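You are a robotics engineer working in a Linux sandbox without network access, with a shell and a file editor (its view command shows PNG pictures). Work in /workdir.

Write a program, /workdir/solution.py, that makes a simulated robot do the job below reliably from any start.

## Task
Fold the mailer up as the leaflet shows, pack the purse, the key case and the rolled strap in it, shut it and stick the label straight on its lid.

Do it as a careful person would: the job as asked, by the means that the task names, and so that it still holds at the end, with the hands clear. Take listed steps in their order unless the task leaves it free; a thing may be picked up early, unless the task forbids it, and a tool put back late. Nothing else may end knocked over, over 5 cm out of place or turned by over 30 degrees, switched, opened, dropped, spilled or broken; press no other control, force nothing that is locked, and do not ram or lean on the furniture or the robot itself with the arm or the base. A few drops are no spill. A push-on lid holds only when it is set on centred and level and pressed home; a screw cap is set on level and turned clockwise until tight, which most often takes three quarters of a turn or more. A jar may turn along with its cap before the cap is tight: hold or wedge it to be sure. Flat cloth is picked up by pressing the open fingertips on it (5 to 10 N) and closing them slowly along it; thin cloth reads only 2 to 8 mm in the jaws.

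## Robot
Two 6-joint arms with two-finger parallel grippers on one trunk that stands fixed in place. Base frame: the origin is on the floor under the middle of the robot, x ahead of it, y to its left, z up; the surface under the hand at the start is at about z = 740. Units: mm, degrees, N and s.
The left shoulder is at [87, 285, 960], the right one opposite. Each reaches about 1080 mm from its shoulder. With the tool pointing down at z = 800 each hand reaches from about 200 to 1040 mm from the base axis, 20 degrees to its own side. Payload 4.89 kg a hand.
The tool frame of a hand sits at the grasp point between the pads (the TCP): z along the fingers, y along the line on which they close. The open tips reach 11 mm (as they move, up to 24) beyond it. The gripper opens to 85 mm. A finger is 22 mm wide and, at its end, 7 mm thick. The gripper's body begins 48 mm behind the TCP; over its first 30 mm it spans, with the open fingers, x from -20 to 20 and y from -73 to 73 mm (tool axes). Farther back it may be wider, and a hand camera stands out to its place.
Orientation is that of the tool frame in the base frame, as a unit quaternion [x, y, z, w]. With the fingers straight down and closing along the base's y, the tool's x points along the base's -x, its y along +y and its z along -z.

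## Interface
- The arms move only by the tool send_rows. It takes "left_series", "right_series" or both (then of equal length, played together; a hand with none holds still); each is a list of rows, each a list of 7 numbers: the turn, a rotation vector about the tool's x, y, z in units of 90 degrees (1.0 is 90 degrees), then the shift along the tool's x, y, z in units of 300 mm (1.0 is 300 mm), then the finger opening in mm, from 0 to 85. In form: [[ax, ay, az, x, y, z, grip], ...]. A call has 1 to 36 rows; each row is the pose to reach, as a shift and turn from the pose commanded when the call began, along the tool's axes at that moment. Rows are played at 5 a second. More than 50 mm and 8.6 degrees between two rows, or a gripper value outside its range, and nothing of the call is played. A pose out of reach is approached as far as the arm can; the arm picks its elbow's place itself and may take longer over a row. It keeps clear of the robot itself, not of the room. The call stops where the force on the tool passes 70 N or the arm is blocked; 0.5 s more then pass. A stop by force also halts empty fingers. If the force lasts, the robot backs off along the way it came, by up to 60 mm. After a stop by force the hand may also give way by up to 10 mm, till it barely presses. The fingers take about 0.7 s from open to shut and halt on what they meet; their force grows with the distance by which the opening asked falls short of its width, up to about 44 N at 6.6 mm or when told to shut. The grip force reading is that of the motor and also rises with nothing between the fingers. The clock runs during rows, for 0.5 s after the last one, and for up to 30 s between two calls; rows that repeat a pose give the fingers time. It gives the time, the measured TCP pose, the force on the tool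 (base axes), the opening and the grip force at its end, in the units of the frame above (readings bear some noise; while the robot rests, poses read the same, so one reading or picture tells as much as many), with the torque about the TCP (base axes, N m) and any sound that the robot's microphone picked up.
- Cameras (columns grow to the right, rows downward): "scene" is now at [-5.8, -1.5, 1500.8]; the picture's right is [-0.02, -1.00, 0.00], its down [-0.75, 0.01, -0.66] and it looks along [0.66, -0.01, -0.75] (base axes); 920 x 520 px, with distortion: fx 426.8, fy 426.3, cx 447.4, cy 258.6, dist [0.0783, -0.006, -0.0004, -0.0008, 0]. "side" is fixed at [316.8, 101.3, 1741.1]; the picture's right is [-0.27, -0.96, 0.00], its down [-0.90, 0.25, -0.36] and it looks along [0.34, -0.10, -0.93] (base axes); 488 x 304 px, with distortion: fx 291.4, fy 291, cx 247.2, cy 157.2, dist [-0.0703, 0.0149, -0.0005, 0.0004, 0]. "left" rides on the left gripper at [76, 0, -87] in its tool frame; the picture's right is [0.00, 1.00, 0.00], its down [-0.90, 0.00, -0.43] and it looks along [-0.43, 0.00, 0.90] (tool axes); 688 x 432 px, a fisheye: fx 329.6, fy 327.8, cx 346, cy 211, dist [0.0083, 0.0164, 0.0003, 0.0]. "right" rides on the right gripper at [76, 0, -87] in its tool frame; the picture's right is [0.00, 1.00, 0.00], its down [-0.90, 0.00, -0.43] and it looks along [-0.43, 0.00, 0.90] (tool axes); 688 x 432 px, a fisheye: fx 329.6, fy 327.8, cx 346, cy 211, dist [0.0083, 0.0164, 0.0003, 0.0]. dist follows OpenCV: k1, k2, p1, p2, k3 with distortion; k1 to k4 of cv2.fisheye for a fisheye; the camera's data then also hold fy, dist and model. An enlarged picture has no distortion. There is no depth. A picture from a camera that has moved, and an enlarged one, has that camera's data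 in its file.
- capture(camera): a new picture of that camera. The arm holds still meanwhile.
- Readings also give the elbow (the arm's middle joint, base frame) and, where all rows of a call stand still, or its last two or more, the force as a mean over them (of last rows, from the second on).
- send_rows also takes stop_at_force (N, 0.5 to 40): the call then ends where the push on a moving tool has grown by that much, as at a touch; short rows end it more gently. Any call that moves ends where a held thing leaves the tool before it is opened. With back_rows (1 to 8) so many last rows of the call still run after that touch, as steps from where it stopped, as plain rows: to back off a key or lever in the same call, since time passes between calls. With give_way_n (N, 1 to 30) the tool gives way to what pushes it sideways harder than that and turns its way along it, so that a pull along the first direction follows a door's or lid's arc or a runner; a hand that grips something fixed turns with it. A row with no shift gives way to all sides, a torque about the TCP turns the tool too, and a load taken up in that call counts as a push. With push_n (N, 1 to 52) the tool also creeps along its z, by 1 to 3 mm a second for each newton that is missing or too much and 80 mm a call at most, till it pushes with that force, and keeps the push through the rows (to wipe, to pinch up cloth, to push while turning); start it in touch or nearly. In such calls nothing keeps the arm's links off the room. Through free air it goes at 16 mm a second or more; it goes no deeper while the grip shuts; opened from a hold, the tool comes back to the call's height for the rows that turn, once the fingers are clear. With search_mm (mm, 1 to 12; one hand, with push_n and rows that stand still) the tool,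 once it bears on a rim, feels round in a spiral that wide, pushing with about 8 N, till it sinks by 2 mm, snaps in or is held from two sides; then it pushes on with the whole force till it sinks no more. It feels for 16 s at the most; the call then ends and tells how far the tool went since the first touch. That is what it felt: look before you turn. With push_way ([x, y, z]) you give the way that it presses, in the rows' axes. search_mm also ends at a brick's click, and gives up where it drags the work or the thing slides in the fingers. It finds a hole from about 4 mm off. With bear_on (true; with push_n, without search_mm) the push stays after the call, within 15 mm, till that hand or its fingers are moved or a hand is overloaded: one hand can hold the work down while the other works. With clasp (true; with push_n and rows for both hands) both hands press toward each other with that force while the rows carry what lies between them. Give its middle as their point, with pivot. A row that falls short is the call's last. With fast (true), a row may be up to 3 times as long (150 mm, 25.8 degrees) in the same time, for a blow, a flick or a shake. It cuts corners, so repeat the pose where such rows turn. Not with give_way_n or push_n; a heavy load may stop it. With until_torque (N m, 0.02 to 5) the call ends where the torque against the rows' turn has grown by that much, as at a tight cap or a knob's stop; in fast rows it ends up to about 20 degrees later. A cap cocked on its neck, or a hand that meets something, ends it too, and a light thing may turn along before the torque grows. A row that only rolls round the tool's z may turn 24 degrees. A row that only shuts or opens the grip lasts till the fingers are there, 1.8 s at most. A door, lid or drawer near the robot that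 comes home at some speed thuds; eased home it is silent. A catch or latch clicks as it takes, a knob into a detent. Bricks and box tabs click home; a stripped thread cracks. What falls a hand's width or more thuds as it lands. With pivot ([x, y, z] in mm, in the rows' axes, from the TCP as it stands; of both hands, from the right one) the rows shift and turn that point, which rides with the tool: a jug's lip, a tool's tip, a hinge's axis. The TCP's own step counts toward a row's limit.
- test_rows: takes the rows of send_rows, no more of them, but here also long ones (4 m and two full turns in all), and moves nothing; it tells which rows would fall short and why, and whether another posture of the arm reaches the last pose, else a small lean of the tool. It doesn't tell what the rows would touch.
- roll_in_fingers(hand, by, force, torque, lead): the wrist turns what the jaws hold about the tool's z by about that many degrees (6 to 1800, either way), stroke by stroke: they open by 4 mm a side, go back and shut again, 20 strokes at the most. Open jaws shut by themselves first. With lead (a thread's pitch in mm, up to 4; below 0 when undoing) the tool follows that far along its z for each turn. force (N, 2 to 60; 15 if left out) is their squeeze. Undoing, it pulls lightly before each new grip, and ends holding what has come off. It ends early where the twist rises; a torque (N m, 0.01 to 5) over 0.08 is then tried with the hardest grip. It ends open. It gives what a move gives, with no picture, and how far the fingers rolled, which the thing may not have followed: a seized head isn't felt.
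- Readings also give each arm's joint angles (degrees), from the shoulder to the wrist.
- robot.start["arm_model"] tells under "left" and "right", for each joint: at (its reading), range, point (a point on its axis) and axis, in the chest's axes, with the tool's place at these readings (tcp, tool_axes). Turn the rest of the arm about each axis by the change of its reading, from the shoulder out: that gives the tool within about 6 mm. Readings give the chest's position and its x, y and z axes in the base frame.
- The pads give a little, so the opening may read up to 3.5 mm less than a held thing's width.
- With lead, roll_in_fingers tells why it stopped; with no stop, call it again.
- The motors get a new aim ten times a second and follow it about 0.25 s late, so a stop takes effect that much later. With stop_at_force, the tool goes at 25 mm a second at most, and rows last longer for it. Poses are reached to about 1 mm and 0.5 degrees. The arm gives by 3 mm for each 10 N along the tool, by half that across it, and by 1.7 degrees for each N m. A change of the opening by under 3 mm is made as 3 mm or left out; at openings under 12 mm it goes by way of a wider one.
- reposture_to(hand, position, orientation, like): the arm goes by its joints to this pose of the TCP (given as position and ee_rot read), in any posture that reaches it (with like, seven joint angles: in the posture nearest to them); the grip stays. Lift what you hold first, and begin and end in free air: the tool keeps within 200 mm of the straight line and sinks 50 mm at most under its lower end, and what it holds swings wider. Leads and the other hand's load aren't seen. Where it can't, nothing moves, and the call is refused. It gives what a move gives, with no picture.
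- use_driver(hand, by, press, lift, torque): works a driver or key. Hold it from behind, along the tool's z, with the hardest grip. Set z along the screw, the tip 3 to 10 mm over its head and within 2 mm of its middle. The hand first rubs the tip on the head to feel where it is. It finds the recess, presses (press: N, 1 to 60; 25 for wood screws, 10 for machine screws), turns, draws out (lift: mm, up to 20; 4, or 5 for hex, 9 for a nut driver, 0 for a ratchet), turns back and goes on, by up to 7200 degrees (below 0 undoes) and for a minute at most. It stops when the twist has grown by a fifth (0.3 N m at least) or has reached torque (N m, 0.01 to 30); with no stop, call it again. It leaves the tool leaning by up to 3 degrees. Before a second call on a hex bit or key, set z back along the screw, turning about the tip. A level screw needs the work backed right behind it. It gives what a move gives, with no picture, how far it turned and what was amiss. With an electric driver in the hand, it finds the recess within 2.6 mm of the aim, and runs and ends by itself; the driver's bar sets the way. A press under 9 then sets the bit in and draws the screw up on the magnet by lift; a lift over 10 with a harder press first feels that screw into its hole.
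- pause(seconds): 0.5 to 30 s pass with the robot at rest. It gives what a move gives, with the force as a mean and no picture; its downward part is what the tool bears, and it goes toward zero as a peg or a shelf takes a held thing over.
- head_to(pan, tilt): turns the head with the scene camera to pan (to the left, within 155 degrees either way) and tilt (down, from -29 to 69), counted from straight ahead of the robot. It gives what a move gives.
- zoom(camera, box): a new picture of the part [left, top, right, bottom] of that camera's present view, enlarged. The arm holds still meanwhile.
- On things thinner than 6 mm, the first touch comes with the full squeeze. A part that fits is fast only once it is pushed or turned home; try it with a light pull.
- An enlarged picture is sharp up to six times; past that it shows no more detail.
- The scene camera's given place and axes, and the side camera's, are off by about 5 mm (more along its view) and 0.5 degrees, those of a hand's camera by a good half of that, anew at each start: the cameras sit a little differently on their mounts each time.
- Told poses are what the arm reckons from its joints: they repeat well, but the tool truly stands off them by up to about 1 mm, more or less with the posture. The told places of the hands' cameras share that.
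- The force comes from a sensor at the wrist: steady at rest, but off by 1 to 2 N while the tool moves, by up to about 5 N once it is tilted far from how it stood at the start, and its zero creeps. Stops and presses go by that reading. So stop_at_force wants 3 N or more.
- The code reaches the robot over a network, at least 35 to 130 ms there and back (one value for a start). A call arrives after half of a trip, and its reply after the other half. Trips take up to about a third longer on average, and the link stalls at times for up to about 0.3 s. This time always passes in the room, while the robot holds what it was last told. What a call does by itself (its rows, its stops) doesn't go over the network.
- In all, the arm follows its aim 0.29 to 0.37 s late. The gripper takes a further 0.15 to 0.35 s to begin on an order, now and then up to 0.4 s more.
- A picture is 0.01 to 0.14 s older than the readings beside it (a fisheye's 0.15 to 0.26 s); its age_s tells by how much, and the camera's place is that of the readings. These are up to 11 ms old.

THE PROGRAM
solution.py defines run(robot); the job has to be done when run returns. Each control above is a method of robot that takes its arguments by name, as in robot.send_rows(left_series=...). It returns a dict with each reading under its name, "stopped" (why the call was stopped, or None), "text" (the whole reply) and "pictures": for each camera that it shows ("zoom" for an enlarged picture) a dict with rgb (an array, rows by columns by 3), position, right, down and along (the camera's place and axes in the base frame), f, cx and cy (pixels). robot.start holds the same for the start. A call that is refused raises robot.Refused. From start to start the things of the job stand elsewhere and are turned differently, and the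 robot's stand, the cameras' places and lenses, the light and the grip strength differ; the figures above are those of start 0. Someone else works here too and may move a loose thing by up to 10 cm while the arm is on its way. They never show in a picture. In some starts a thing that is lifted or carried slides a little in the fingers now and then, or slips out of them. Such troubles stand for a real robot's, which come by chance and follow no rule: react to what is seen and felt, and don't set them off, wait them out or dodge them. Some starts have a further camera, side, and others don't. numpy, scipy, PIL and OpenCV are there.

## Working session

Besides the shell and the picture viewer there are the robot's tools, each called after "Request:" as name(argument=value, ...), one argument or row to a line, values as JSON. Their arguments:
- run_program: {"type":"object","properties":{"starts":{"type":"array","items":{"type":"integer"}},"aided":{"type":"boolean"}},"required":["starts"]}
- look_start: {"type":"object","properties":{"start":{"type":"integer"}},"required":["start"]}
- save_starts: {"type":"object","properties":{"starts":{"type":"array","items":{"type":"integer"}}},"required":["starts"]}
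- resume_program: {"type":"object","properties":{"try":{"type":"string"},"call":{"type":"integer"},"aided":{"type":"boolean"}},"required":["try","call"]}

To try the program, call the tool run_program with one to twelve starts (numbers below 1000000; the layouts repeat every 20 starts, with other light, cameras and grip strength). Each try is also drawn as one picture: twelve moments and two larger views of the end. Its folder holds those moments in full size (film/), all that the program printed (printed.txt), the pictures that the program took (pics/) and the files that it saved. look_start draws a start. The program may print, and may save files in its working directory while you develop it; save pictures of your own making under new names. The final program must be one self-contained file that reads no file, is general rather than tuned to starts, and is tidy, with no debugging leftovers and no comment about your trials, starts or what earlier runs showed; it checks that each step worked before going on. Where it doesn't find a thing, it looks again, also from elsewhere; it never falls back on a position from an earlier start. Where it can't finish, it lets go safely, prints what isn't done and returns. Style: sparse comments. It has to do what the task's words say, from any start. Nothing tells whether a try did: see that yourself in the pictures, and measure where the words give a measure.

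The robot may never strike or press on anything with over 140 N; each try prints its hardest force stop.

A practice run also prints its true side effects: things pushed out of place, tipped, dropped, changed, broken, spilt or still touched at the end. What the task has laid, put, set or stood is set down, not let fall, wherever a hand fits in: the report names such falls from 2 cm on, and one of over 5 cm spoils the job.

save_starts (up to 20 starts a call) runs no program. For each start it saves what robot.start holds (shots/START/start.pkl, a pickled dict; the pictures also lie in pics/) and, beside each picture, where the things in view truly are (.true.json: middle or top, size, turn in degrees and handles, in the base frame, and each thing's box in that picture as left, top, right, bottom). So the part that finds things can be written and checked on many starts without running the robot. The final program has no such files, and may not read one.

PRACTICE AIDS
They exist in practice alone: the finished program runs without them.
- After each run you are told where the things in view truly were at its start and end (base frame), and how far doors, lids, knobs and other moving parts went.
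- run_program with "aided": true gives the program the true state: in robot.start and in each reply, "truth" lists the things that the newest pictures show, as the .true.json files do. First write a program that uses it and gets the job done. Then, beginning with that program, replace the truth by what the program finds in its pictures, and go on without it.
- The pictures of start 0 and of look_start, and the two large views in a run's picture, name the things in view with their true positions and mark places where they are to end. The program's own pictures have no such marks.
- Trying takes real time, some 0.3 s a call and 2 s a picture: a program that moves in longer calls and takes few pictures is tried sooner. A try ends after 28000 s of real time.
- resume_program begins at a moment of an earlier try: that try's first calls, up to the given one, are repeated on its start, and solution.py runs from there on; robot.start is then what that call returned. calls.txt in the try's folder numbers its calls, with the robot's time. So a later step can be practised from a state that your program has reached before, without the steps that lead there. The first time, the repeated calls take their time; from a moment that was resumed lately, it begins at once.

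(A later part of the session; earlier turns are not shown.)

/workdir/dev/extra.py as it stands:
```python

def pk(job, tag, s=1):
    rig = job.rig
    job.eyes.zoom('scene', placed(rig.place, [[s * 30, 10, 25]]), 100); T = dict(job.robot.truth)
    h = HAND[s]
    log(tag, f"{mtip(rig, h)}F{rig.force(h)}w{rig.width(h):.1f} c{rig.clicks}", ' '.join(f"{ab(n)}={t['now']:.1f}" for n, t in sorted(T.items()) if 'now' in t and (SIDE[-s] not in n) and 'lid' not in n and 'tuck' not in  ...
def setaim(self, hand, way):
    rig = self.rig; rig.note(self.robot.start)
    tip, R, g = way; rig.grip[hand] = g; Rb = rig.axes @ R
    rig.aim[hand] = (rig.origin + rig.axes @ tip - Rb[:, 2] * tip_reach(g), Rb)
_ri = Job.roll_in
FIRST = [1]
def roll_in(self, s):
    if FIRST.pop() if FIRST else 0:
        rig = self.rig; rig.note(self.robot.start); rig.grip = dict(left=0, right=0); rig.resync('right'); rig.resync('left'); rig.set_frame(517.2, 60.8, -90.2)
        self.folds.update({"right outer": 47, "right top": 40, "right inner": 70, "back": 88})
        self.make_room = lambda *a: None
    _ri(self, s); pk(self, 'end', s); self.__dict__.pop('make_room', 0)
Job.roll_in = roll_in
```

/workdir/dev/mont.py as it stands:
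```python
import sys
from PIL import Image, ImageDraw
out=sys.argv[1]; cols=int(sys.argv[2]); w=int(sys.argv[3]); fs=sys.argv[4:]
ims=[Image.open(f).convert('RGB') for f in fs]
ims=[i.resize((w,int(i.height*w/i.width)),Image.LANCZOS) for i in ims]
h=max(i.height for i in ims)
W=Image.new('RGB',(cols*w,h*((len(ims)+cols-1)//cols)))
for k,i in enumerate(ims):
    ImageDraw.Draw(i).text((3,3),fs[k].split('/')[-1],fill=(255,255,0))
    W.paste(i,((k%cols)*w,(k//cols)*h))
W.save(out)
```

Request:
resume_program(
  try="102_start394011",
  call=121,
  aided=true,
)

```text
start 394011: the program ran to its end; ended at 358 s after 11 calls; force stops 0; side effects: parcel front is still touched; picture: runs/107_start394011/film.png
truly, at the start (base frame, mm): mailer middle [639.0, 181.0, 741.0], turned -127.0 degrees; purse middle [747.0, 443.0, 758.0], turned 96.0 degrees; mailer inside top [642.0, 179.0, 743.0], turned -127.0 degrees; key case middle [662.0, 443.0, 758.0], turned 85.0 degrees; rolled strap middle [577.0, 444.0, 759.0], turned -90.0 degrees; label middle [596.0, -219.0, 815.0], turned -103.0 degrees; order board middle [662.0, 443.0, 744.0], turned 90.0 degrees; mailer right inner wall middle [530.0, 35.0, 741.0], turned to 0.0 degrees (shut 90.0, open 0.0); label feeder middle [655.0, -232.0, 777.0], turned -103.0 degrees; mailer right wall top middle [548.0, 59.0, 741.0], turned to 0.0 degrees (shut 90.0, open 0.0); mailer right back ear middle [635.0, 42.0, 741.0], turned to 0.0 degrees (shut 90.0, open 0.0); mailer left front ear middle [642.0, 320.0, 741.0], turned to -0.0 degrees (shut 90.0, open 0.0); mailer right outer wall middle [566.0, 84.0, 741.0], turned to -0.0 degrees (shut 90.0, open 0.0); mailer right lid wing middle [708.0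, 2.0, 741.0], turned to 0.0 degrees (shut 90.0, open 0.0); mailer front wall middle [574.0, 229.0, 741.0], turned to 0.0 degrees (shut 90.0, open 0.0); mailer right front ear middle [506.0, 138.0, 741.0], turned to -0.0 degrees (shut 90.0, open 0.0)
truly, at the end (base frame, mm): mailer middle [516.0, 60.0, 742.0], turned -90.0 degrees; purse middle [747.0, 443.0, 758.0], turned 96.0 degrees; mailer inside top [520.0, 60.0, 743.0], turned -90.0 degrees; key case middle [662.0, 443.0, 758.0], turned 85.0 degrees; rolled strap middle [577.0, 444.0, 759.0], turned -90.0 degrees; label middle [596.0, -219.0, 815.0], turned -103.0 degrees; mailer left front ear middle [485.0, 153.0, 768.0], turned to 84.6 degrees (shut 90.0, open 0.0); mailer front wall middle [462.0, 60.0, 769.0], turned to 90.0 degrees (shut 90.0, open 0.0); mailer left outer wall middle [516.0, 176.0, 758.0], turned to 35.7 degrees (shut 90.0, open 0.0); mailer left back ear middle [547.0, 152.0, 768.0], turned to 85.7 degrees (shut 90.0, open 0.0); mailer left wall top middle [516.0, 201.0, 776.0], turned to 1.2 degrees (shut 90.0, open 0.0); mailer back wall middle [571.0, 60.0, 769.0], turned to 88.0 degrees (shut 90.0, open 0.0); mailer left inner wall middle [516.0, 225.0, 794.0], turned to 1.2 degrees (shut 90.0, open 0.0); mailer lid middle [572.0, 60.0, 849.0], turned to 1.0 degrees (shut 90.0, open 0.0); mailer left lid wing middle [572.0, 162.0, 850.0], turned to 0.4 degrees (shut 90.0, open 0.0); mailer right front ear middle [485.0, -30.0, 768.0], turned to 89.5 degrees (shut 90.0, open 0.0)
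truly, parts that move: mailer right inner wall turns from 90 (shut) to 0 (open) degrees: 0 at the start, 0 to 116.8 on the way, 86.6 at the end; mailer right wall top turns from 90 (shut) to 0 (open) degrees: 0 at the start, 0 to 93.8 on the way, 93.8 at the end; mailer right back ear turns from 90 (shut) to 0 (open) degrees: 0 at the start, 0 to 90 on the way, 90 at the end; mailer left front ear turns from 90 (shut) to 0 (open) degrees: -0 at the start, -0 to 85.5 on the way, 84.6 at the end; mailer right outer wall turns from 90 (shut) to 0 (open) degrees: -0 at the start, -0 to 90.4 on the way, 90.4 at the end; mailer right lid wing turns from 90 (shut) to 0 (open) degrees: 0 at the start, 0 to 1.4 on the way, 1.4 at the end; mailer front wall turns from 90 (shut) to 0 (open) degrees: 0 at the start, 0 to 90.6 on the way, 90 at the end; mailer right front ear turns from 90 (shut) to 0 (open) degrees: -0 at the start, -0 to 90 on the way, 89.5 at the end
```

```bash
cd /workdir && d=$(ls -d runs/* | tail -1); cat $d/log.txt; grep roll_in $d/moves.txt
```

```text
== 10 roll in the right side call 94 t266
    #98 > heard: click, click
  look#104 roll_in [517.   60.9 -90. ] err[-0.9  1.  -0. ] sh0.58 b~89 l~35  | bw=88 fw=90 lbe=86 lfe=85 low=36 rfe=90
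end [200.9 -81.5 127.6]F[-0.1 -0.   0.1]w0.0 c0 bw=88.0 fw=90.0 rfe=89.5
#95 t330 roll_in:1031 R[76. -3. 60.]F[ 0.3 -1.  -0.5]w48.5
#96 t334 roll_in:1033 R[94. -3. 20.]F[-1.2 -0.   2.2]w17.7
#97 t338 roll_in:1038 R[89. -3. 30.]F[ 1.3  0.3 -0.3]w11.6
#98 t342 roll_in:1039 R[92. -1. 13.]F[-0.9 -1.5 27.8]w14.1
#99 t344 roll_in:1040 R[94. -3.  9.]F[-0.4 -0.   0.2]w18.1
#100 t347 roll_in:1043 R[ 90.  -2. 120.]F[-0.5 -0.1 -0.3]w0.0
#101 t348 roll_in:1045 R[86. -0. 61.]F[-0.4 -0.   0.4]w0.0
#102 t355 roll_in:1046 R[85. -0. 56.]F[-0.3 -2.8 21.4]w0.0
#103 t357 roll_in:1047 R[201. -81. 128.]F[-0.1 -0.   0.1]w0.0
```

```bash
cd /workdir && rm dev/extra.py; cat src/*.py > solution.py; python3 -m py_compile solution.py; awk 'length>120' solution.py; python3 -m pyflakes solution.py 2>/dev/null; cp solution.py dev/final_108.py; cp -r src dev/src_108
```

```text
(no output)
```

Request:
run_program(
  starts=[449001,460003,471005,482007,493009,504011,515013,526015,537017,548019],
)

```text
start 449001: the program ran to its end; ended at 664 s after 273 calls; force stops 0; side effects: none; picture: runs/108_start449001/film.png
truly, at the start (base frame, mm): mailer middle [743.0, 129.0, 741.0], turned -54.0 degrees; purse middle [686.0, 429.0, 758.0], turned -70.0 degrees; mailer inside top [746.0, 131.0, 743.0], turned -54.0 degrees; key case middle [769.0, 449.0, 758.0], turned -81.0 degrees; rolled strap middle [851.0, 470.0, 759.0], turned 104.0 degrees; label middle [788.0, -222.0, 815.0], turned -101.0 degrees; mailer front wall middle [677.0, 81.0, 741.0], turned to 0.0 degrees (shut 90.0, open 0.0); mailer right front ear middle [744.0, -10.0, 741.0], turned to -0.0 degrees (shut 90.0, open 0.0); mailer left front ear middle [612.0, 174.0, 741.0], turned to -0.0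 degrees (shut 90.0, open 0.0); mailer left inner wall middle [637.0, 277.0, 741.0], turned to 0.0 degrees (shut 90.0, open 0.0); mailer right outer wall middle [813.0, 30.0, 741.0], turned to -0.0 degrees (shut 90.0, open 0.0); order board middle [769.0, 449.0, 744.0], turned -76.0 degrees; mailer right wall top middle [831.0, 5.0, 741.0], turned to 0.0 degrees (shut 90.0, open 0.0); mailer left wall top middle [654.0, 252.0, 741.0], turned to 0.0 degrees (shut 90.0, open 0.0); mailer left outer wall middle [672.0, 227.0, 741.0], turned to -0.0 degrees (shut 90.0, open 0.0); mailer right inner wall middle [849.0, -20.0, 741.0], turned to 0.0 degrees (shut 90.0, open 0.0)
truly, at the end (base frame, mm): mailer middle [647.0, 24.0, 741.0], turned -89.0 degrees; purse middle [632.0, 63.0, 752.0], turned 1.0 degrees; mailer inside top [651.0, 24.0, 743.0], turned -89.0 degrees; key case middle [682.0, 25.0, 752.0], turned -89.0 degrees; rolled strap middle [632.0, -12.0, 753.0], turned 104.0 degrees; label middle [649.0, 4.0, 796.0], turned -89.0 degrees; order board middle [769.0, 449.0, 744.0], turned -76.0 degrees; mailer left wall top middle [646.0, 114.0, 797.0], turned to 85.8 degrees (shut 90.0, open 0.0); mailer left front ear middle [615.0, 114.0, 768.0], turned to 89.5 degrees (shut 90.0, open 0.0); mailer left outer wall middle [646.0, 118.0, 769.0], turned to 89.5 degrees (shut 90.0, open 0.0); mailer left inner wall middle [646.0, 111.0, 770.0], turned to 93.5 degrees (shut 90.0, open 0.0); mailer left lid wing middle [646.0, 105.0, 774.0], turned to 94.0 degrees (shut 90.0, open 0.0)
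truly, parts that move: mailer front wall turns from 90 (shut) to 0 (open) degrees: 0 at the start, 0 to 144.4 on the way, 89.4 at the end; mailer right front ear turns from 90 (shut) to 0 (open) degrees: -0 at the start, -22.7 to 90 on the way, 89.5 at the end; mailer left front ear turns from 90 (shut) to 0 (open) degrees: -0 at the start, -22.7 to 90.4 on the way, 89.5 at the end; mailer left inner wall turns from 90 (shut) to 0 (open) degrees: 0 at the start, 0 to 99.7 on the way, 93.5 at the end; mailer right outer wall turns from 90 (shut) to 0 (open) degrees: -0 at the start, -0 to 90.5 on the way, 89.5 at the end; mailer right wall top turns from 90 (shut) to 0 (open) degrees: 0 at the start, 0 to 93.9 on the way, 92.3 at the end; mailer left wall top turns from 90 (shut) to 0 (open) degrees: 0 at the start, -0.7 to 86.3 on the way, 85.8 at the end; mailer left outer wall turns from 90 (shut) to 0 (open) degrees: -0 at the start, -0.1 to 90.5 on the way, 89.5 at the end
Trying to pack the key case: the key case isn't between the fingers
The mailer is folded, packed, shut and labelled.

start 460003: the program ran to its end; ended at 623 s after 254 calls; force stops 0; side effects: none; picture: runs/108_start460003/film.png
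truly, at the start (base frame, mm): mailer middle [564.0, -8.0, 741.0], turned -98.0 degrees; purse middle [680.0, 301.0, 758.0], turned 100.0 degrees; mailer inside top [567.0, -8.0, 743.0], turned -98.0 degrees; key case middle [595.0, 295.0, 758.0], turned 89.0 degrees; rolled strap middle [510.0, 288.0, 759.0], turned -86.0 degrees; label middle [642.0, -376.0, 815.0], turned -70.0 degrees; order board middle [595.0, 295.0, 744.0], turned 94.0 degrees; mailer right inner wall middle [539.0, -188.0, 741.0], turned to 0.0 degrees (shut 90.0, open 0.0); mailer right wall top middle [543.0, -158.0, 741.0], turned to 0.0 degrees (shut 90.0, open 0.0); mailer right outer wall middle [547.0, -128.0, 741.0], turned to -0.0 degrees (shut 90.0, open 0.0); mailer right front ear middle [469.0, -110.0, 741.0], turned to -0.0 degrees (shut 90.0, open 0.0); mailer left inner wall middle [588.0, 173.0, 741.0], turned to 0.0 degrees (shut 90.0, open 0.0); mailer right back ear middle [628.0, -131.0, 741.0], turned to 0.0 degrees (shut 90.0, open 0.0); flannel middle [796.0, 495.0, 761.0], its own corners [[817.0, 484.0, 741.0], [721.0, 517.0, 741.0], [852.0, 422.0, 769.0], [926.0, 438.0, 745.0]], 25% lying open; mailer left wall top middle [584.0, 143.0, 741.0], turned to 0.0 degrees (shut 90.0, open 0.0); mailer right lid wing middle [711.0, -130.0, 741.0], turned to 0.0 degrees (shut 90.0, open 0.0)
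truly, at the end (base frame, mm): mailer middle [503.0, 8.0, 741.0], turned -89.0 degrees; purse middle [485.0, 47.0, 752.0], turned -179.0 degrees; mailer inside top [507.0, 8.0, 743.0], turned -89.0 degrees; key case middle [538.0, 8.0, 752.0], turned 91.0 degrees; rolled strap middle [488.0, -27.0, 753.0], turned -85.0 degrees; label middle [504.0, -11.0, 796.0], turned -88.0 degrees; label feeder middle [698.0, -355.0, 777.0], turned -70.0 degrees; order board middle [595.0, 295.0, 744.0], turned 94.0 degrees; flannel middle [796.0, 495.0, 761.0], its own corners [[817.0, 484.0, 741.0], [721.0, 517.0, 741.0], [852.0, 422.0, 769.0], [926.0, 438.0, 745.0]], 25% lying open; mailer left wall top middle [502.0, 98.0, 796.0], turned to 92.7 degrees (shut 90.0, open 0.0); mailer right wall top middle [504.0, -82.0, 796.0], turned to 92.4 degrees (shut 90.0, open 0.0); mailer left outer wall middle [502.0, 102.0, 769.0], turned to 89.5 degrees (shut 90.0, open 0.0); mailer left back ear middle [532.0, 99.0, 767.0], turned to 89.5 degrees (shut 90.0, open 0.0); mailer left inner wall middle [502.0, 95.0, 769.0], turned to 86.6 degrees (shut 90.0, open 0.0); mailer left lid wing middle [503.0, 88.0, 774.0], turned to 95.3 degrees (shut 90.0, open 0.0); mailer left front ear middle [471.0, 98.0, 768.0], turned to 89.5 degrees (shut 90.0, open 0.0)
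truly, parts that move: mailer right inner wall turns from 90 (shut) to 0 (open) degrees: 0 at the start, 0 to 108.9 on the way, 86.8 at the end; mailer right wall top turns from 90 (shut) to 0 (open) degrees: 0 at the start, 0 to 95.9 on the way, 92.4 at the end; mailer right outer wall turns from 90 (shut) to 0 (open) degrees: -0 at the start, -0 to 90.4 on the way, 89.5 at the end; mailer right front ear turns from 90 (shut) to 0 (open) degrees: -0 at the start, -22.1 to 90 on the way, 89.5 at the end; mailer left inner wall turns from 90 (shut) to 0 (open) degrees: 0 at the start, 0 to 109.1 on the way, 86.6 at the end; mailer right back ear turns from 90 (shut) to 0 (open) degrees: 0 at the start, -27.8 to 90 on the way, 89.5 at the end; mailer left wall top turns from 90 (shut) to 0 (open) degrees: 0 at the start, -0.7 to 95.9 on the way, 92.7 at the end; mailer right lid wing turns from 90 (shut) to 0 (open) degrees: 0 at the start, 0 to 162.9 on the way, 94.3 at the end
The mailer is folded, packed, shut and labelled.

start 471005: the program ran to its end; ended at 648 s after 265 calls; force stops 0; side effects: none; picture: runs/108_start471005/film.png
truly, at the start (base frame, mm): mailer middle [550.0, 15.0, 741.0], turned -70.0 degrees; purse middle [561.0, 341.0, 758.0], turned 11.0 degrees; mailer inside top [554.0, 16.0, 743.0], turned -70.0 degrees; key case middle [555.0, 426.0, 758.0], turned 0.0 degrees; rolled strap middle [548.0, 511.0, 759.0], turned -175.0 degrees; label middle [607.0, -271.0, 815.0], turned -106.0 degrees; mailer right outer wall middle [591.0, -99.0, 741.0], turned to -0.0 degrees (shut 90.0, open 0.0); mailer right front ear middle [513.0, -119.0, 741.0], turned to -0.0 degrees (shut 90.0, open 0.0); mailer right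 wall top middle [601.0, -128.0, 741.0], turned to 0.0 degrees (shut 90.0, open 0.0); mailer right inner wall middle [612.0, -157.0, 741.0], turned to 0.0 degrees (shut 90.0, open 0.0); order board middle [555.0, 426.0, 744.0], turned 5.0 degrees; mailer front wall middle [474.0, -13.0, 741.0], turned to 0.0 degrees (shut 90.0, open 0.0); mailer right back ear middle [664.0, -65.0, 741.0], turned to 0.0 degrees (shut 90.0, open 0.0); mailer back wall middle [627.0, 42.0, 741.0], turned to -0.0 degrees (shut 90.0, open 0.0); label feeder middle [664.0, -287.0, 777.0], turned -106.0 degrees; mailer left inner wall middle [488.0, 186.0, 741.0], turned to 0.0 degrees (shut 90.0, open 0.0)
truly, at the end (base frame, mm): mailer middle [502.0, 7.0, 741.0], turned -90.0 degrees; purse middle [484.0, 46.0, 752.0], turned 0.0 degrees; mailer inside top [506.0, 7.0, 743.0], turned -90.0 degrees; key case middle [537.0, 8.0, 752.0], turned -90.0 degrees; rolled strap middle [485.0, -28.0, 753.0], turned -175.0 degrees; label middle [503.0, -13.0, 796.0], turned -90.0 degrees; order board middle [555.0, 426.0, 744.0], turned 5.0 degrees; label feeder middle [664.0, -287.0, 777.0], turned -106.0 degrees; mailer left wall top middle [501.0, 97.0, 796.0], turned to 90.6 degrees (shut 90.0, open 0.0); mailer right wall top middle [502.0, -83.0, 796.0], turned to 92.7 degrees (shut 90.0, open 0.0); flannel middle [796.0, 595.0, 761.0], its own corners [[817.0, 584.0, 741.0], [721.0, 617.0, 741.0], [852.0, 522.0, 769.0], [926.0, 538.0, 745.0]], 25% lying open; mailer left outer wall middle [501.0, 100.0, 769.0], turned to 89.5 degrees (shut 90.0, open 0.0); mailer left back ear middle [531.0, 97.0, 767.0], turned to 89.5 degrees (shut 90.0, open 0.0); mailer left inner wall middle [501.0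, 93.0, 769.0], turned to 88.7 degrees (shut 90.0, open 0.0); mailer left lid wing middle [502.0, 87.0, 774.0], turned to 94.8 degrees (shut 90.0, open 0.0); mailer left front ear middle [471.0, 97.0, 768.0], turned to 89.5 degrees (shut 90.0, open 0.0)
truly, parts that move: mailer right outer wall turns from 90 (shut) to 0 (open) degrees: -0 at the start, -0 to 90.5 on the way, 89.5 at the end; mailer right front ear turns from 90 (shut) to 0 (open) degrees: -0 at the start, -19.9 to 92.4 on the way, 89.5 at the end; mailer right wall top turns from 90 (shut) to 0 (open) degrees: 0 at the start, 0 to 94.2 on the way, 92.7 at the end; mailer right inner wall turns from 90 (shut) to 0 (open) degrees: 0 at the start, 0 to 109 on the way, 86.6 at the end; mailer front wall turns from 90 (shut) to 0 (open) degrees: 0 at the start, 0 to 143.4 on the way, 89.4 at the end; mailer right back ear turns from 90 (shut) to 0 (open) degrees: 0 at the start, -29.7 to 92.7 on the way, 89.5 at the end; mailer back wall turns from 90 (shut) to 0 (open) degrees: -0 at the start, -0 to 148.6 on the way, 91 at the end; mailer left inner wall turns from 90 (shut) to 0 (open) degrees: 0 at the start, 0 to 103.9 on the way, 88.7 at the end
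The mailer is folded, packed, shut and labelled.

start 482007: the program ran to its end; ended at 618 s after 247 calls; force stops 0; side effects: none; picture: runs/108_start482007/film.png
truly, at the start (base frame, mm): mailer middle [651.0, 22.0, 741.0], turned -88.0 degrees; purse middle [669.0, 380.0, 758.0], turned -87.0 degrees; mailer inside top [655.0, 22.0, 743.0], turned -88.0 degrees; key case middle [754.0, 376.0, 758.0], turned -98.0 degrees; rolled strap middle [839.0, 372.0, 759.0], turned 87.0 degrees; label middle [688.0, -280.0, 815.0], turned -76.0 degrees; mailer right front ear middle [575.0, -93.0, 741.0], turned to -0.0 degrees (shut 90.0, open 0.0); mailer left inner wall middle [646.0, 204.0, 741.0], turned to 0.0 degrees (shut 90.0, open 0.0); mailer left wall top middle [647.0, 174.0, 741.0], turned to 0.0 degrees (shut 90.0, open 0.0); mailer front wall middle [570.0, 20.0, 741.0], turned to 0.0 degrees (shut 90.0, open 0.0); mailer right outer wall middle [655.0, -99.0, 741.0], turned to -0.0 degrees (shut 90.0, open 0.0); mailer right wall top middle [656.0, -129.0, 741.0], turned to 0.0 degrees (shut 90.0, open 0.0); mailer right inner wall middle [657.0, -160.0, 741.0], turned to 0.0 degrees (shut 90.0, open 0.0); mailer left front ear middle [568.0, 133.0, 741.0], turned to -0.0 degrees (shut 90.0, open 0.0); order board middle [754.0, 376.0, 744.0], turned -93.0 degrees; mailer left outer wall middle [648.0, 143.0, 741.0], turned to -0.0 degrees (shut 90.0, open 0.0)
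truly, at the end (base frame, mm): mailer middle [547.0, 8.0, 741.0], turned -90.0 degrees; purse middle [531.0, 46.0, 752.0], turned 1.0 degrees; mailer inside top [551.0, 8.0, 743.0], turned -90.0 degrees; key case middle [582.0, 8.0, 752.0], turned -90.0 degrees; rolled strap middle [533.0, -28.0, 753.0], turned 87.0 degrees; label middle [547.0, -14.0, 796.0], turned -89.0 degrees; label feeder middle [746.0, -265.0, 777.0], turned -76.0 degrees; order board middle [754.0, 376.0, 744.0], turned -93.0 degrees; mailer left wall top middle [546.0, 98.0, 796.0], turned to 92.8 degrees (shut 90.0, open 0.0); mailer right wall top middle [548.0, -82.0, 796.0], turned to 92.2 degrees (shut 90.0, open 0.0); mailer left outer wall middle [546.0, 101.0, 769.0], turned to 89.5 degrees (shut 90.0, open 0.0); mailer left front ear middle [516.0, 98.0, 768.0], turned to 89.5 degrees (shut 90.0, open 0.0); mailer left back ear middle [576.0, 98.0, 767.0], turned to 89.5 degrees (shut 90.0, open 0.0); mailer left inner wall middle [546.0, 94.0, 769.0], turned to 86.5 degrees (shut 90.0, open 0.0); mailer left lid wing middle [547.0, 88.0, 774.0], turned to 95.0 degrees (shut 90.0, open 0.0)
truly, parts that move: mailer right front ear turns from 90 (shut) to 0 (open) degrees: -0 at the start, -20.4 to 90.8 on the way, 89.5 at the end; mailer left inner wall turns from 90 (shut) to 0 (open) degrees: 0 at the start, 0 to 99.7 on the way, 86.5 at the end; mailer left wall top turns from 90 (shut) to 0 (open) degrees: 0 at the start, -0.7 to 94.3 on the way, 92.8 at the end; mailer front wall turns from 90 (shut) to 0 (open) degrees: 0 at the start, 0 to 143.5 on the way, 89.4 at the end; mailer right outer wall turns from 90 (shut) to 0 (open) degrees: -0 at the start, -0 to 90.5 on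 the way, 89.5 at the end; mailer right wall top turns from 90 (shut) to 0 (open) degrees: 0 at the start, 0 to 93.8 on the way, 92.2 at the end; mailer right inner wall turns from 90 (shut) to 0 (open) degrees: 0 at the start, -0.1 to 109 on the way, 87 at the end; mailer left front ear turns from 90 (shut) to 0 (open) degrees: -0 at the start, -20.4 to 90.5 on the way, 89.5 at the end
The mailer is folded, packed, shut and labelled.

start 493009: the program ran to its end; ended at 638 s after 249 calls; force stops 0; side effects: none; picture: runs/108_start493009/film.png
truly, at the start (base frame, mm): mailer middle [579.0, 62.0, 741.0], turned -82.0 degrees; purse middle [606.0, 460.0, 758.0], turned -103.0 degrees; mailer inside top [583.0, 63.0, 743.0], turned -82.0 degrees; key case middle [687.0, 433.0, 758.0], turned -114.0 degrees; rolled strap middle [768.0, 406.0, 759.0], turned 71.0 degrees; label middle [588.0, -226.0, 815.0], turned -96.0 degrees; mailer right outer wall middle [596.0, -57.0, 741.0], turned to -0.0 degrees (shut 90.0, open 0.0); mailer right front ear middle [516.0, -62.0, 741.0], turned to -0.0 degrees (shut 90.0, open 0.0); mailer right wall top middle [601.0, -88.0, 741.0], turned to 0.0 degrees (shut 90.0, open 0.0); mailer right inner wall middle [605.0, -118.0, 741.0], turned to 0.0 degrees (shut 90.0, open 0.0); mailer right back ear middle [675.0, -39.0, 741.0], turned to 0.0 degrees (shut 90.0, open 0.0); mailer front wall middle [499.0, 51.0, 741.0], turned to 0.0 degrees (shut 90.0, open 0.0); label feeder middle [648.0, -233.0, 777.0], turned -96.0 degrees; mailer back wall middle [660.0, 74.0, 741.0], turned to -0.0 degrees (shut 90.0, open 0.0); mailer right lid wing middle [754.0, -15.0, 741.0], turned to 0.0 degrees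 (shut 90.0, open 0.0); order board middle [687.0, 433.0, 744.0], turned -109.0 degrees
truly, at the end (base frame, mm): mailer middle [503.0, 24.0, 741.0], turned -90.0 degrees; purse middle [490.0, 62.0, 752.0], turned -179.0 degrees; mailer inside top [507.0, 24.0, 743.0], turned -90.0 degrees; key case middle [537.0, 24.0, 752.0], turned -90.0 degrees; rolled strap middle [487.0, -10.0, 753.0], turned 70.0 degrees; label middle [503.0, 4.0, 796.0], turned -90.0 degrees; order board middle [687.0, 433.0, 744.0], turned -109.0 degrees; label feeder middle [648.0, -233.0, 777.0], turned -96.0 degrees; mailer left wall top middle [502.0, 114.0, 796.0], turned to 91.7 degrees (shut 90.0, open 0.0); mailer left outer wall middle [502.0, 117.0, 769.0], turned to 89.5 degrees (shut 90.0, open 0.0); mailer left back ear middle [532.0, 114.0, 767.0], turned to 89.5 degrees (shut 90.0, open 0.0); mailer left inner wall middle [502.0, 110.0, 769.0], turned to 87.6 degrees (shut 90.0, open 0.0); mailer left lid wing middle [503.0, 105.0, 774.0], turned to 93.9 degrees (shut 90.0, open 0.0); mailer left front ear middle [472.0, 114.0, 768.0], turned to 89.5 degrees (shut 90.0, open 0.0)
truly, parts that move: mailer right outer wall turns from 90 (shut) to 0 (open) degrees: -0 at the start, -0 to 90.4 on the way, 89.5 at the end; mailer right front ear turns from 90 (shut) to 0 (open) degrees: -0 at the start, -23.7 to 90 on the way, 89.5 at the end; mailer right wall top turns from 90 (shut) to 0 (open) degrees: 0 at the start, 0 to 94.4 on the way, 92.8 at the end; mailer right inner wall turns from 90 (shut) to 0 (open) degrees: 0 at the start, -0.1 to 99.4 on the way, 86.4 at the end; mailer right back ear turns from 90 (shut) to 0 (open) degrees: 0 at the start, -30.9 to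 90 on the way, 89.5 at the end; mailer front wall turns from 90 (shut) to 0 (open) degrees: 0 at the start, 0 to 144.8 on the way, 89.4 at the end; mailer back wall turns from 90 (shut) to 0 (open) degrees: -0 at the start, -0 to 148.9 on the way, 91 at the end; mailer right lid wing turns from 90 (shut) to 0 (open) degrees: 0 at the start, 0 to 165.3 on the way, 95.5 at the end
The mailer is folded, packed, shut and labelled.

start 504011: the program ran to its end; ended at 635 s after 256 calls; force stops 0; side effects: none; picture: runs/108_start504011/film.png
truly, at the start (base frame, mm): mailer middle [639.0, 181.0, 741.0], turned -127.0 degrees; purse middle [747.0, 443.0, 758.0], turned 96.0 degrees; mailer inside top [642.0, 179.0, 743.0], turned -127.0 degrees; key case middle [662.0, 443.0, 758.0], turned 85.0 degrees; rolled strap middle [577.0, 444.0, 759.0], turned -90.0 degrees; label middle [596.0, -219.0, 815.0], turned -103.0 degrees; mailer right inner wall middle [530.0, 35.0, 741.0], turned to 0.0 degrees (shut 90.0, open 0.0); mailer right wall top middle [548.0, 59.0, 741.0], turned to 0.0 degrees (shut 90.0, open 0.0); mailer right back ear middle [635.0, 42.0, 741.0], turned to 0.0 degrees (shut 90.0, open 0.0); label feeder middle [655.0, -232.0, 777.0], turned -103.0 degrees; mailer right outer wall middle [566.0, 84.0, 741.0], turned to -0.0 degrees (shut 90.0, open 0.0); order board middle [662.0, 443.0, 744.0], turned 90.0 degrees; mailer right lid wing middle [708.0, 2.0, 741.0], turned to 0.0 degrees (shut 90.0, open 0.0); mailer left front ear middle [642.0, 320.0, 741.0], turned to -0.0 degrees (shut 90.0, open 0.0); mailer front wall middle [574.0, 229.0, 741.0], turned to 0.0 degrees (shut 90.0, open 0.0); mailer right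 front ear middle [506.0, 138.0, 741.0], turned to -0.0 degrees (shut 90.0, open 0.0)
truly, at the end (base frame, mm): mailer middle [548.0, 32.0, 741.0], turned -90.0 degrees; purse middle [531.0, 69.0, 752.0], turned -180.0 degrees; mailer inside top [552.0, 32.0, 743.0], turned -90.0 degrees; key case middle [583.0, 31.0, 752.0], turned 90.0 degrees; rolled strap middle [531.0, -4.0, 753.0], turned -91.0 degrees; label middle [548.0, 11.0, 796.0], turned -90.0 degrees; order board middle [662.0, 443.0, 744.0], turned 90.0 degrees; label feeder middle [655.0, -232.0, 777.0], turned -103.0 degrees; mailer left wall top middle [548.0, 122.0, 796.0], turned to 93.3 degrees (shut 90.0, open 0.0); mailer left outer wall middle [548.0, 125.0, 769.0], turned to 89.5 degrees (shut 90.0, open 0.0); mailer left front ear middle [517.0, 122.0, 768.0], turned to 89.5 degrees (shut 90.0, open 0.0); mailer left inner wall middle [548.0, 118.0, 769.0], turned to 85.9 degrees (shut 90.0, open 0.0); mailer left back ear middle [578.0, 122.0, 767.0], turned to 89.5 degrees (shut 90.0, open 0.0); mailer left lid wing middle [548.0, 112.0, 774.0], turned to 94.9 degrees (shut 90.0, open 0.0)
truly, parts that move: mailer right inner wall turns from 90 (shut) to 0 (open) degrees: 0 at the start, 0 to 104.9 on the way, 87.5 at the end; mailer right wall top turns from 90 (shut) to 0 (open) degrees: 0 at the start, 0 to 93.3 on the way, 91.7 at the end; mailer right back ear turns from 90 (shut) to 0 (open) degrees: 0 at the start, -27.8 to 90 on the way, 89.5 at the end; mailer right outer wall turns from 90 (shut) to 0 (open) degrees: -0 at the start, -0.1 to 90.5 on the way, 89.5 at the end; mailer right lid wing turns from 90 (shut) to 0 (open) degrees: 0 at the start, 0 to 160.1 on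 the way, 92.7 at the end; mailer left front ear turns from 90 (shut) to 0 (open) degrees: -0 at the start, -20.9 to 90 on the way, 89.5 at the end; mailer front wall turns from 90 (shut) to 0 (open) degrees: 0 at the start, 0 to 143.7 on the way, 89.4 at the end; mailer right front ear turns from 90 (shut) to 0 (open) degrees: -0 at the start, -20.9 to 90 on the way, 89.5 at the end
The mailer is folded, packed, shut and labelled.

start 515013: the program ran to its end; ended at 608 s after 245 calls; force stops 0; side effects: none; picture: runs/108_start515013/film.png
truly, at the start (base frame, mm): mailer middle [625.0, -47.0, 741.0], turned -78.0 degrees; purse middle [793.0, 372.0, 758.0], turned 100.0 degrees; mailer inside top [629.0, -46.0, 743.0], turned -78.0 degrees; key case middle [708.0, 366.0, 758.0], turned 89.0 degrees; rolled strap middle [623.0, 361.0, 759.0], turned -86.0 degrees; label middle [719.0, -238.0, 815.0], turned -126.0 degrees; mailer front wall middle [545.0, -63.0, 741.0], turned to 0.0 degrees (shut 90.0, open 0.0); mailer right front ear middle [569.0, -174.0, 741.0], turned to -0.0 degrees (shut 90.0, open 0.0); mailer right outer wall middle [649.0, -165.0, 741.0], turned to -0.0 degrees (shut 90.0, open 0.0); mailer right wall top middle [656.0, -196.0, 741.0], turned to 0.0 degrees (shut 90.0, open 0.0); mailer left front ear middle [523.0, 48.0, 741.0], turned to -0.0 degrees (shut 90.0, open 0.0); mailer back wall middle [705.0, -30.0, 741.0], turned to -0.0 degrees (shut 90.0, open 0.0); mailer right inner wall middle [662.0, -225.0, 741.0], turned to 0.0 degrees (shut 90.0, open 0.0); mailer left outer wall middle [600.0, 72.0, 741.0], turned to -0.0 degrees (shut 90.0, open 0.0); mailer right back ear middle [726.0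, -142.0, 741.0], turned to 0.0 degrees (shut 90.0, open 0.0); order board middle [708.0, 366.0, 744.0], turned 94.0 degrees
truly, at the end (base frame, mm): mailer middle [547.0, 6.0, 741.0], turned -89.0 degrees; purse middle [528.0, 44.0, 752.0], turned -180.0 degrees; mailer inside top [551.0, 7.0, 743.0], turned -89.0 degrees; key case middle [582.0, 6.0, 752.0], turned 91.0 degrees; rolled strap middle [529.0, -29.0, 753.0], turned -86.0 degrees; label middle [548.0, -14.0, 796.0], turned -89.0 degrees; order board middle [708.0, 366.0, 744.0], turned 94.0 degrees; label feeder middle [768.0, -273.0, 777.0], turned -126.0 degrees; mailer left wall top middle [546.0, 97.0, 797.0], turned to 87.4 degrees (shut 90.0, open 0.0); mailer right wall top middle [548.0, -84.0, 796.0], turned to 91.9 degrees (shut 90.0, open 0.0); mailer left outer wall middle [546.0, 100.0, 769.0], turned to 89.5 degrees (shut 90.0, open 0.0); mailer left front ear middle [516.0, 96.0, 768.0], turned to 89.5 degrees (shut 90.0, open 0.0); mailer left inner wall middle [546.0, 93.0, 770.0], turned to 91.9 degrees (shut 90.0, open 0.0); mailer left back ear middle [576.0, 97.0, 767.0], turned to 89.5 degrees (shut 90.0, open 0.0); mailer left lid wing middle [547.0, 87.0, 774.0], turned to 94.4 degrees (shut 90.0, open 0.0)
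truly, parts that move: mailer front wall turns from 90 (shut) to 0 (open) degrees: 0 at the start, 0 to 143.3 on the way, 89.4 at the end; mailer right front ear turns from 90 (shut) to 0 (open) degrees: -0 at the start, -19.6 to 90.9 on the way, 89.5 at the end; mailer right outer wall turns from 90 (shut) to 0 (open) degrees: -0 at the start, -0 to 90.5 on the way, 89.5 at the end; mailer right wall top turns from 90 (shut) to 0 (open) degrees: 0 at the start, 0 to 93.7 on the way, 91.9 at the end; mailer left front ear turns from 90 (shut) to 0 (open) degrees: -0 at the start, -19.6 to 90.3 on the way, 89.5 at the end; mailer back wall turns from 90 (shut) to 0 (open) degrees: -0 at the start, -0 to 150.1 on the way, 91 at the end; mailer right inner wall turns from 90 (shut) to 0 (open) degrees: 0 at the start, -0.1 to 108.8 on the way, 87.4 at the end; mailer left outer wall turns from 90 (shut) to 0 (open) degrees: -0 at the start, -0.1 to 90.5 on the way, 89.5 at the end
The mailer is folded, packed, shut and labelled.

start 526015: the program ran to its end; ended at 641 s after 278 calls; force stops 0; side effects: none; picture: runs/108_start526015/film.png
truly, at the start (base frame, mm): mailer middle [632.0, 46.0, 741.0], turned -106.0 degrees; purse middle [711.0, 411.0, 758.0], turned 93.0 degrees; mailer inside top [636.0, 45.0, 743.0], turned -106.0 degrees; key case middle [626.0, 416.0, 758.0], turned 82.0 degrees; rolled strap middle [541.0, 421.0, 759.0], turned -93.0 degrees; label middle [670.0, -239.0, 815.0], turned -112.0 degrees; mailer right front ear middle [524.0, -41.0, 741.0], turned to -0.0 degrees (shut 90.0, open 0.0); mailer right outer wall middle [599.0, -70.0, 741.0], turned to -0.0 degrees (shut 90.0, open 0.0); order board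 middle [626.0, 416.0, 744.0], turned 87.0 degrees; mailer right wall top middle [590.0, -100.0, 741.0], turned to 0.0 degrees (shut 90.0, open 0.0); mailer front wall middle [554.0, 68.0, 741.0], turned to 0.0 degrees (shut 90.0, open 0.0); mailer right inner wall middle [582.0, -129.0, 741.0], turned to 0.0 degrees (shut 90.0, open 0.0); mailer right back ear middle [678.0, -85.0, 741.0], turned to 0.0 degrees (shut 90.0, open 0.0); mailer back wall middle [710.0, 23.0, 741.0], turned to -0.0 degrees (shut 90.0, open 0.0); mailer left front ear middle [586.0, 177.0, 741.0], turned to -0.0 degrees (shut 90.0, open 0.0); mailer right lid wing middle [760.0, -97.0, 741.0], turned to 0.0 degrees (shut 90.0, open 0.0)
truly, at the end (base frame, mm): mailer middle [551.0, 8.0, 741.0], turned -89.0 degrees; purse middle [532.0, 45.0, 752.0], turned -179.0 degrees; mailer inside top [555.0, 8.0, 743.0], turned -89.0 degrees; key case middle [585.0, 9.0, 752.0], turned 91.0 degrees; rolled strap middle [533.0, -27.0, 753.0], turned -101.0 degrees; label middle [549.0, -11.0, 796.0], turned -89.0 degrees; order board middle [626.0, 416.0, 744.0], turned 87.0 degrees; label feeder middle [725.0, -262.0, 777.0], turned -112.0 degrees; mailer left wall top middle [549.0, 98.0, 796.0], turned to 93.2 degrees (shut 90.0, open 0.0); mailer right wall top middle [552.0, -82.0, 796.0], turned to 92.0 degrees (shut 90.0, open 0.0); mailer left outer wall middle [549.0, 102.0, 769.0], turned to 89.5 degrees (shut 90.0, open 0.0); mailer left front ear middle [519.0, 98.0, 768.0], turned to 89.5 degrees (shut 90.0, open 0.0); mailer left back ear middle [579.0, 99.0, 767.0], turned to 89.5 degrees (shut 90.0, open 0.0); mailer left inner wall middle [550.0, 95.0, 769.0], turned to 86.1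 degrees (shut 90.0, open 0.0); mailer left lid wing middle [550.0, 89.0, 774.0], turned to 92.6 degrees (shut 90.0, open 0.0)
truly, parts that move: mailer right front ear turns from 90 (shut) to 0 (open) degrees: -0 at the start, -21.8 to 91 on the way, 89.5 at the end; mailer right outer wall turns from 90 (shut) to 0 (open) degrees: -0 at the start, -0 to 90.5 on the way, 89.5 at the end; mailer right wall top turns from 90 (shut) to 0 (open) degrees: 0 at the start, 0 to 93.6 on the way, 92 at the end; mailer front wall turns from 90 (shut) to 0 (open) degrees: 0 at the start, 0 to 144.1 on the way, 89.4 at the end; mailer right inner wall turns from 90 (shut) to 0 (open) degrees: 0 at the start, -0.1 to 100.7 on the way, 87.2 at the end; mailer right back ear turns from 90 (shut) to 0 (open) degrees: 0 at the start, -27.8 to 91 on the way, 89.5 at the end; mailer back wall turns from 90 (shut) to 0 (open) degrees: -0 at the start, -0 to 148.2 on the way, 91 at the end; mailer left front ear turns from 90 (shut) to 0 (open) degrees: -0 at the start, -21.8 to 90 on the way, 89.5 at the end
Trying to pack the purse: the purse slipped from the fingers
The mailer is folded, packed, shut and labelled.

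start 537017: the program ran to its end; ended at 623 s after 256 calls; force stops 0; side effects: none; picture: runs/108_start537017/film.png
truly, at the start (base frame, mm): mailer middle [621.0, -69.0, 741.0], turned -94.0 degrees; purse middle [830.0, 273.0, 758.0], turned 99.0 degrees; mailer inside top [625.0, -70.0, 743.0], turned -94.0 degrees; key case middle [745.0, 269.0, 758.0], turned 88.0 degrees; rolled strap middle [660.0, 264.0, 759.0], turned -87.0 degrees; label middle [707.0, -266.0, 815.0], turned -120.0 degrees; mailer right inner wall middle [607.0, -251.0, 741.0], turned to 0.0 degrees (shut 90.0, open 0.0); mailer right wall top middle [610.0, -221.0, 741.0], turned to 0.0 degrees (shut 90.0, open 0.0); mailer right front ear middle [532.0, -177.0, 741.0], turned to -0.0 degrees (shut 90.0, open 0.0); mailer left inner wall middle [634.0, 112.0, 741.0], turned to 0.0 degrees (shut 90.0, open 0.0); mailer right outer wall middle [612.0, -190.0, 741.0], turned to -0.0 degrees (shut 90.0, open 0.0); order board middle [745.0, 269.0, 744.0], turned 93.0 degrees; mailer left wall top middle [632.0, 82.0, 741.0], turned to 0.0 degrees (shut 90.0, open 0.0); mailer left front ear middle [549.0, 50.0, 741.0], turned to -0.0 degrees (shut 90.0, open 0.0); mailer right back ear middle [692.0, -188.0, 741.0], turned to 0.0 degrees (shut 90.0, open 0.0); label feeder middle [759.0, -296.0, 777.0], turned -120.0 degrees
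truly, at the end (base frame, mm): mailer middle [549.0, 6.0, 741.0], turned -89.0 degrees; purse middle [531.0, 46.0, 752.0], turned -179.0 degrees; mailer inside top [553.0, 6.0, 743.0], turned -89.0 degrees; key case middle [583.0, 9.0, 752.0], turned 91.0 degrees; rolled strap middle [533.0, -27.0, 753.0], turned -86.0 degrees; label middle [549.0, -12.0, 796.0], turned -89.0 degrees; label feeder middle [759.0, -296.0, 777.0], turned -120.0 degrees; order board middle [745.0, 269.0, 744.0], turned 93.0 degrees; mailer left wall top middle [548.0, 97.0, 797.0], turned to 85.9 degrees (shut 90.0, open 0.0); mailer right wall top middle [550.0, -84.0, 796.0], turned to 92.2 degrees (shut 90.0, open 0.0); mailer left outer wall middle [548.0, 100.0, 769.0], turned to 89.5 degrees (shut 90.0, open 0.0); flannel middle [846.0, 495.0, 761.0], its own corners [[867.0, 484.0, 741.0], [771.0, 517.0, 741.0], [902.0, 422.0, 769.0], [976.0, 438.0, 745.0]], 25% lying open; mailer left front ear middle [517.0, 96.0, 768.0], turned to 89.5 degrees (shut 90.0, open 0.0); mailer left inner wall middle [548.0, 93.0, 770.0], turned to 93.3 degrees (shut 90.0, open 0.0); mailer left back ear middle [578.0, 97.0, 767.0], turned to 89.5 degrees (shut 90.0, open 0.0); mailer left lid wing middle [548.0, 87.0, 774.0], turned to 94.0 degrees (shut 90.0, open 0.0)
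truly, parts that move: mailer right inner wall turns from 90 (shut) to 0 (open) degrees: 0 at the start, 0 to 100.7 on the way, 87 at the end; mailer right wall top turns from 90 (shut) to 0 (open) degrees: 0 at the start, 0 to 94 on the way, 92.2 at the end; mailer right front ear turns from 90 (shut) to 0 (open) degrees: -0 at the start, -18.4 to 90 on the way, 89.5 at the end; mailer left inner wall turns from 90 (shut) to 0 (open) degrees: 0 at the start, 0 to 109.1 on the way, 93.3 at the end; mailer right outer wall turns from 90 (shut) to 0 (open) degrees: -0 at the start, -0 to 90.5 on the way, 89.5 at the end; mailer left wall top turns from 90 (shut) to 0 (open) degrees: 0 at the start, -0.6 to 86 on the way, 85.9 at the end; mailer left front ear turns from 90 (shut) to 0 (open) degrees: -0 at the start, -18.4 to 89.9 on the way, 89.5 at the end; mailer right back ear turns from 90 (shut) to 0 (open) degrees: 0 at the start, -33 to 90 on the way, 89.5 at the end
The mailer is folded, packed, shut and labelled.

start 548019: the program ran to its end; ended at 672 s after 286 calls; force stops 0; side effects: none; picture: runs/108_start548019/film.png
truly, at the start (base frame, mm): mailer middle [697.0, -22.0, 741.0], turned -123.0 degrees; purse middle [722.0, 445.0, 758.0], turned 176.0 degrees; mailer inside top [700.0, -24.0, 743.0], turned -123.0 degrees; key case middle [707.0, 361.0, 758.0], turned 165.0 degrees; rolled strap middle [692.0, 278.0, 759.0], turned -10.0 degrees; label middle [666.0, -299.0, 815.0], turned -126.0 degrees; order board middle [707.0, 361.0, 744.0], turned 170.0 degrees; mailer right inner wall middle [598.0, -175.0, 741.0], turned to 0.0 degrees (shut 90.0, open 0.0); mailer right wall top middle [614.0, -150.0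, 741.0], turned to 0.0 degrees (shut 90.0, open 0.0); mailer right front ear middle [568.0, -74.0, 741.0], turned to -0.0 degrees (shut 90.0, open 0.0); mailer right outer wall middle [631.0, -124.0, 741.0], turned to -0.0 degrees (shut 90.0, open 0.0); mailer right back ear middle [702.0, -161.0, 741.0], turned to 0.0 degrees (shut 90.0, open 0.0); label feeder middle [715.0, -335.0, 777.0], turned -126.0 degrees; mailer left front ear middle [691.0, 117.0, 741.0], turned to -0.0 degrees (shut 90.0, open 0.0); mailer front wall middle [629.0, 22.0, 741.0], turned to 0.0 degrees (shut 90.0, open 0.0); mailer right lid wing middle [778.0, -196.0, 741.0], turned to 0.0 degrees (shut 90.0, open 0.0)
truly, at the end (base frame, mm): mailer middle [598.0, 7.0, 741.0], turned -90.0 degrees; purse middle [581.0, 44.0, 752.0], turned 180.0 degrees; mailer inside top [602.0, 7.0, 743.0], turned -90.0 degrees; key case middle [632.0, 6.0, 752.0], turned 90.0 degrees; rolled strap middle [580.0, -27.0, 753.0], turned -11.0 degrees; label middle [597.0, -15.0, 796.0], turned -90.0 degrees; label feeder middle [715.0, -335.0, 777.0], turned -126.0 degrees; order board middle [707.0, 361.0, 744.0], turned 170.0 degrees; mailer left wall top middle [597.0, 97.0, 796.0], turned to 92.6 degrees (shut 90.0, open 0.0); mailer right wall top middle [598.0, -83.0, 796.0], turned to 92.3 degrees (shut 90.0, open 0.0); mailer left outer wall middle [597.0, 100.0, 769.0], turned to 89.5 degrees (shut 90.0, open 0.0); mailer left front ear middle [567.0, 97.0, 768.0], turned to 89.5 degrees (shut 90.0, open 0.0)
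truly, parts that move: mailer right inner wall turns from 90 (shut) to 0 (open) degrees: 0 at the start, -0.1 to 108.9 on the way, 86.9 at the end; mailer right wall top turns from 90 (shut) to 0 (open) degrees: 0 at the start, 0 to 94 on the way, 92.3 at the end; mailer right front ear turns from 90 (shut) to 0 (open) degrees: -0 at the start, -17 to 90 on the way, 89.5 at the end; mailer right outer wall turns from 90 (shut) to 0 (open) degrees: -0 at the start, -0 to 90.4 on the way, 89.5 at the end; mailer right back ear turns from 90 (shut) to 0 (open) degrees: 0 at the start, -27.8 to 90 on the way, 89.5 at the end; mailer left front ear turns from 90 (shut) to 0 (open) degrees: -0 at the start, -17 to 90 on the way, 89.5 at the end; mailer front wall turns from 90 (shut) to 0 (open) degrees: 0 at the start, 0 to 142.3 on the way, 89.4 at the end; mailer right lid wing turns from 90 (shut) to 0 (open) degrees: 0 at the start, 0 to 162.3 on the way, 94 at the end
Trying to pack the rolled strap: the rolled strap slipped from the fingers
The mailer is folded, packed, shut and labelled.
```

```bash
cd /workdir; cmp solution.py dev/final_108.py && echo same; wc solution.py; python3 dev/mont.py pics/m.png 4 480 $(for d in runs/108_*; do ls $d/pics/*zoom.png | tail -1; done); ls runs | tail -12
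```

```text
same
 1404  8650 68527 solution.py
106_start64002
107_start394011
108_start449001
108_start460003
108_start471005
108_start482007
108_start493009
108_start504011
108_start515013
108_start526015
108_start537017
108_start548019
```

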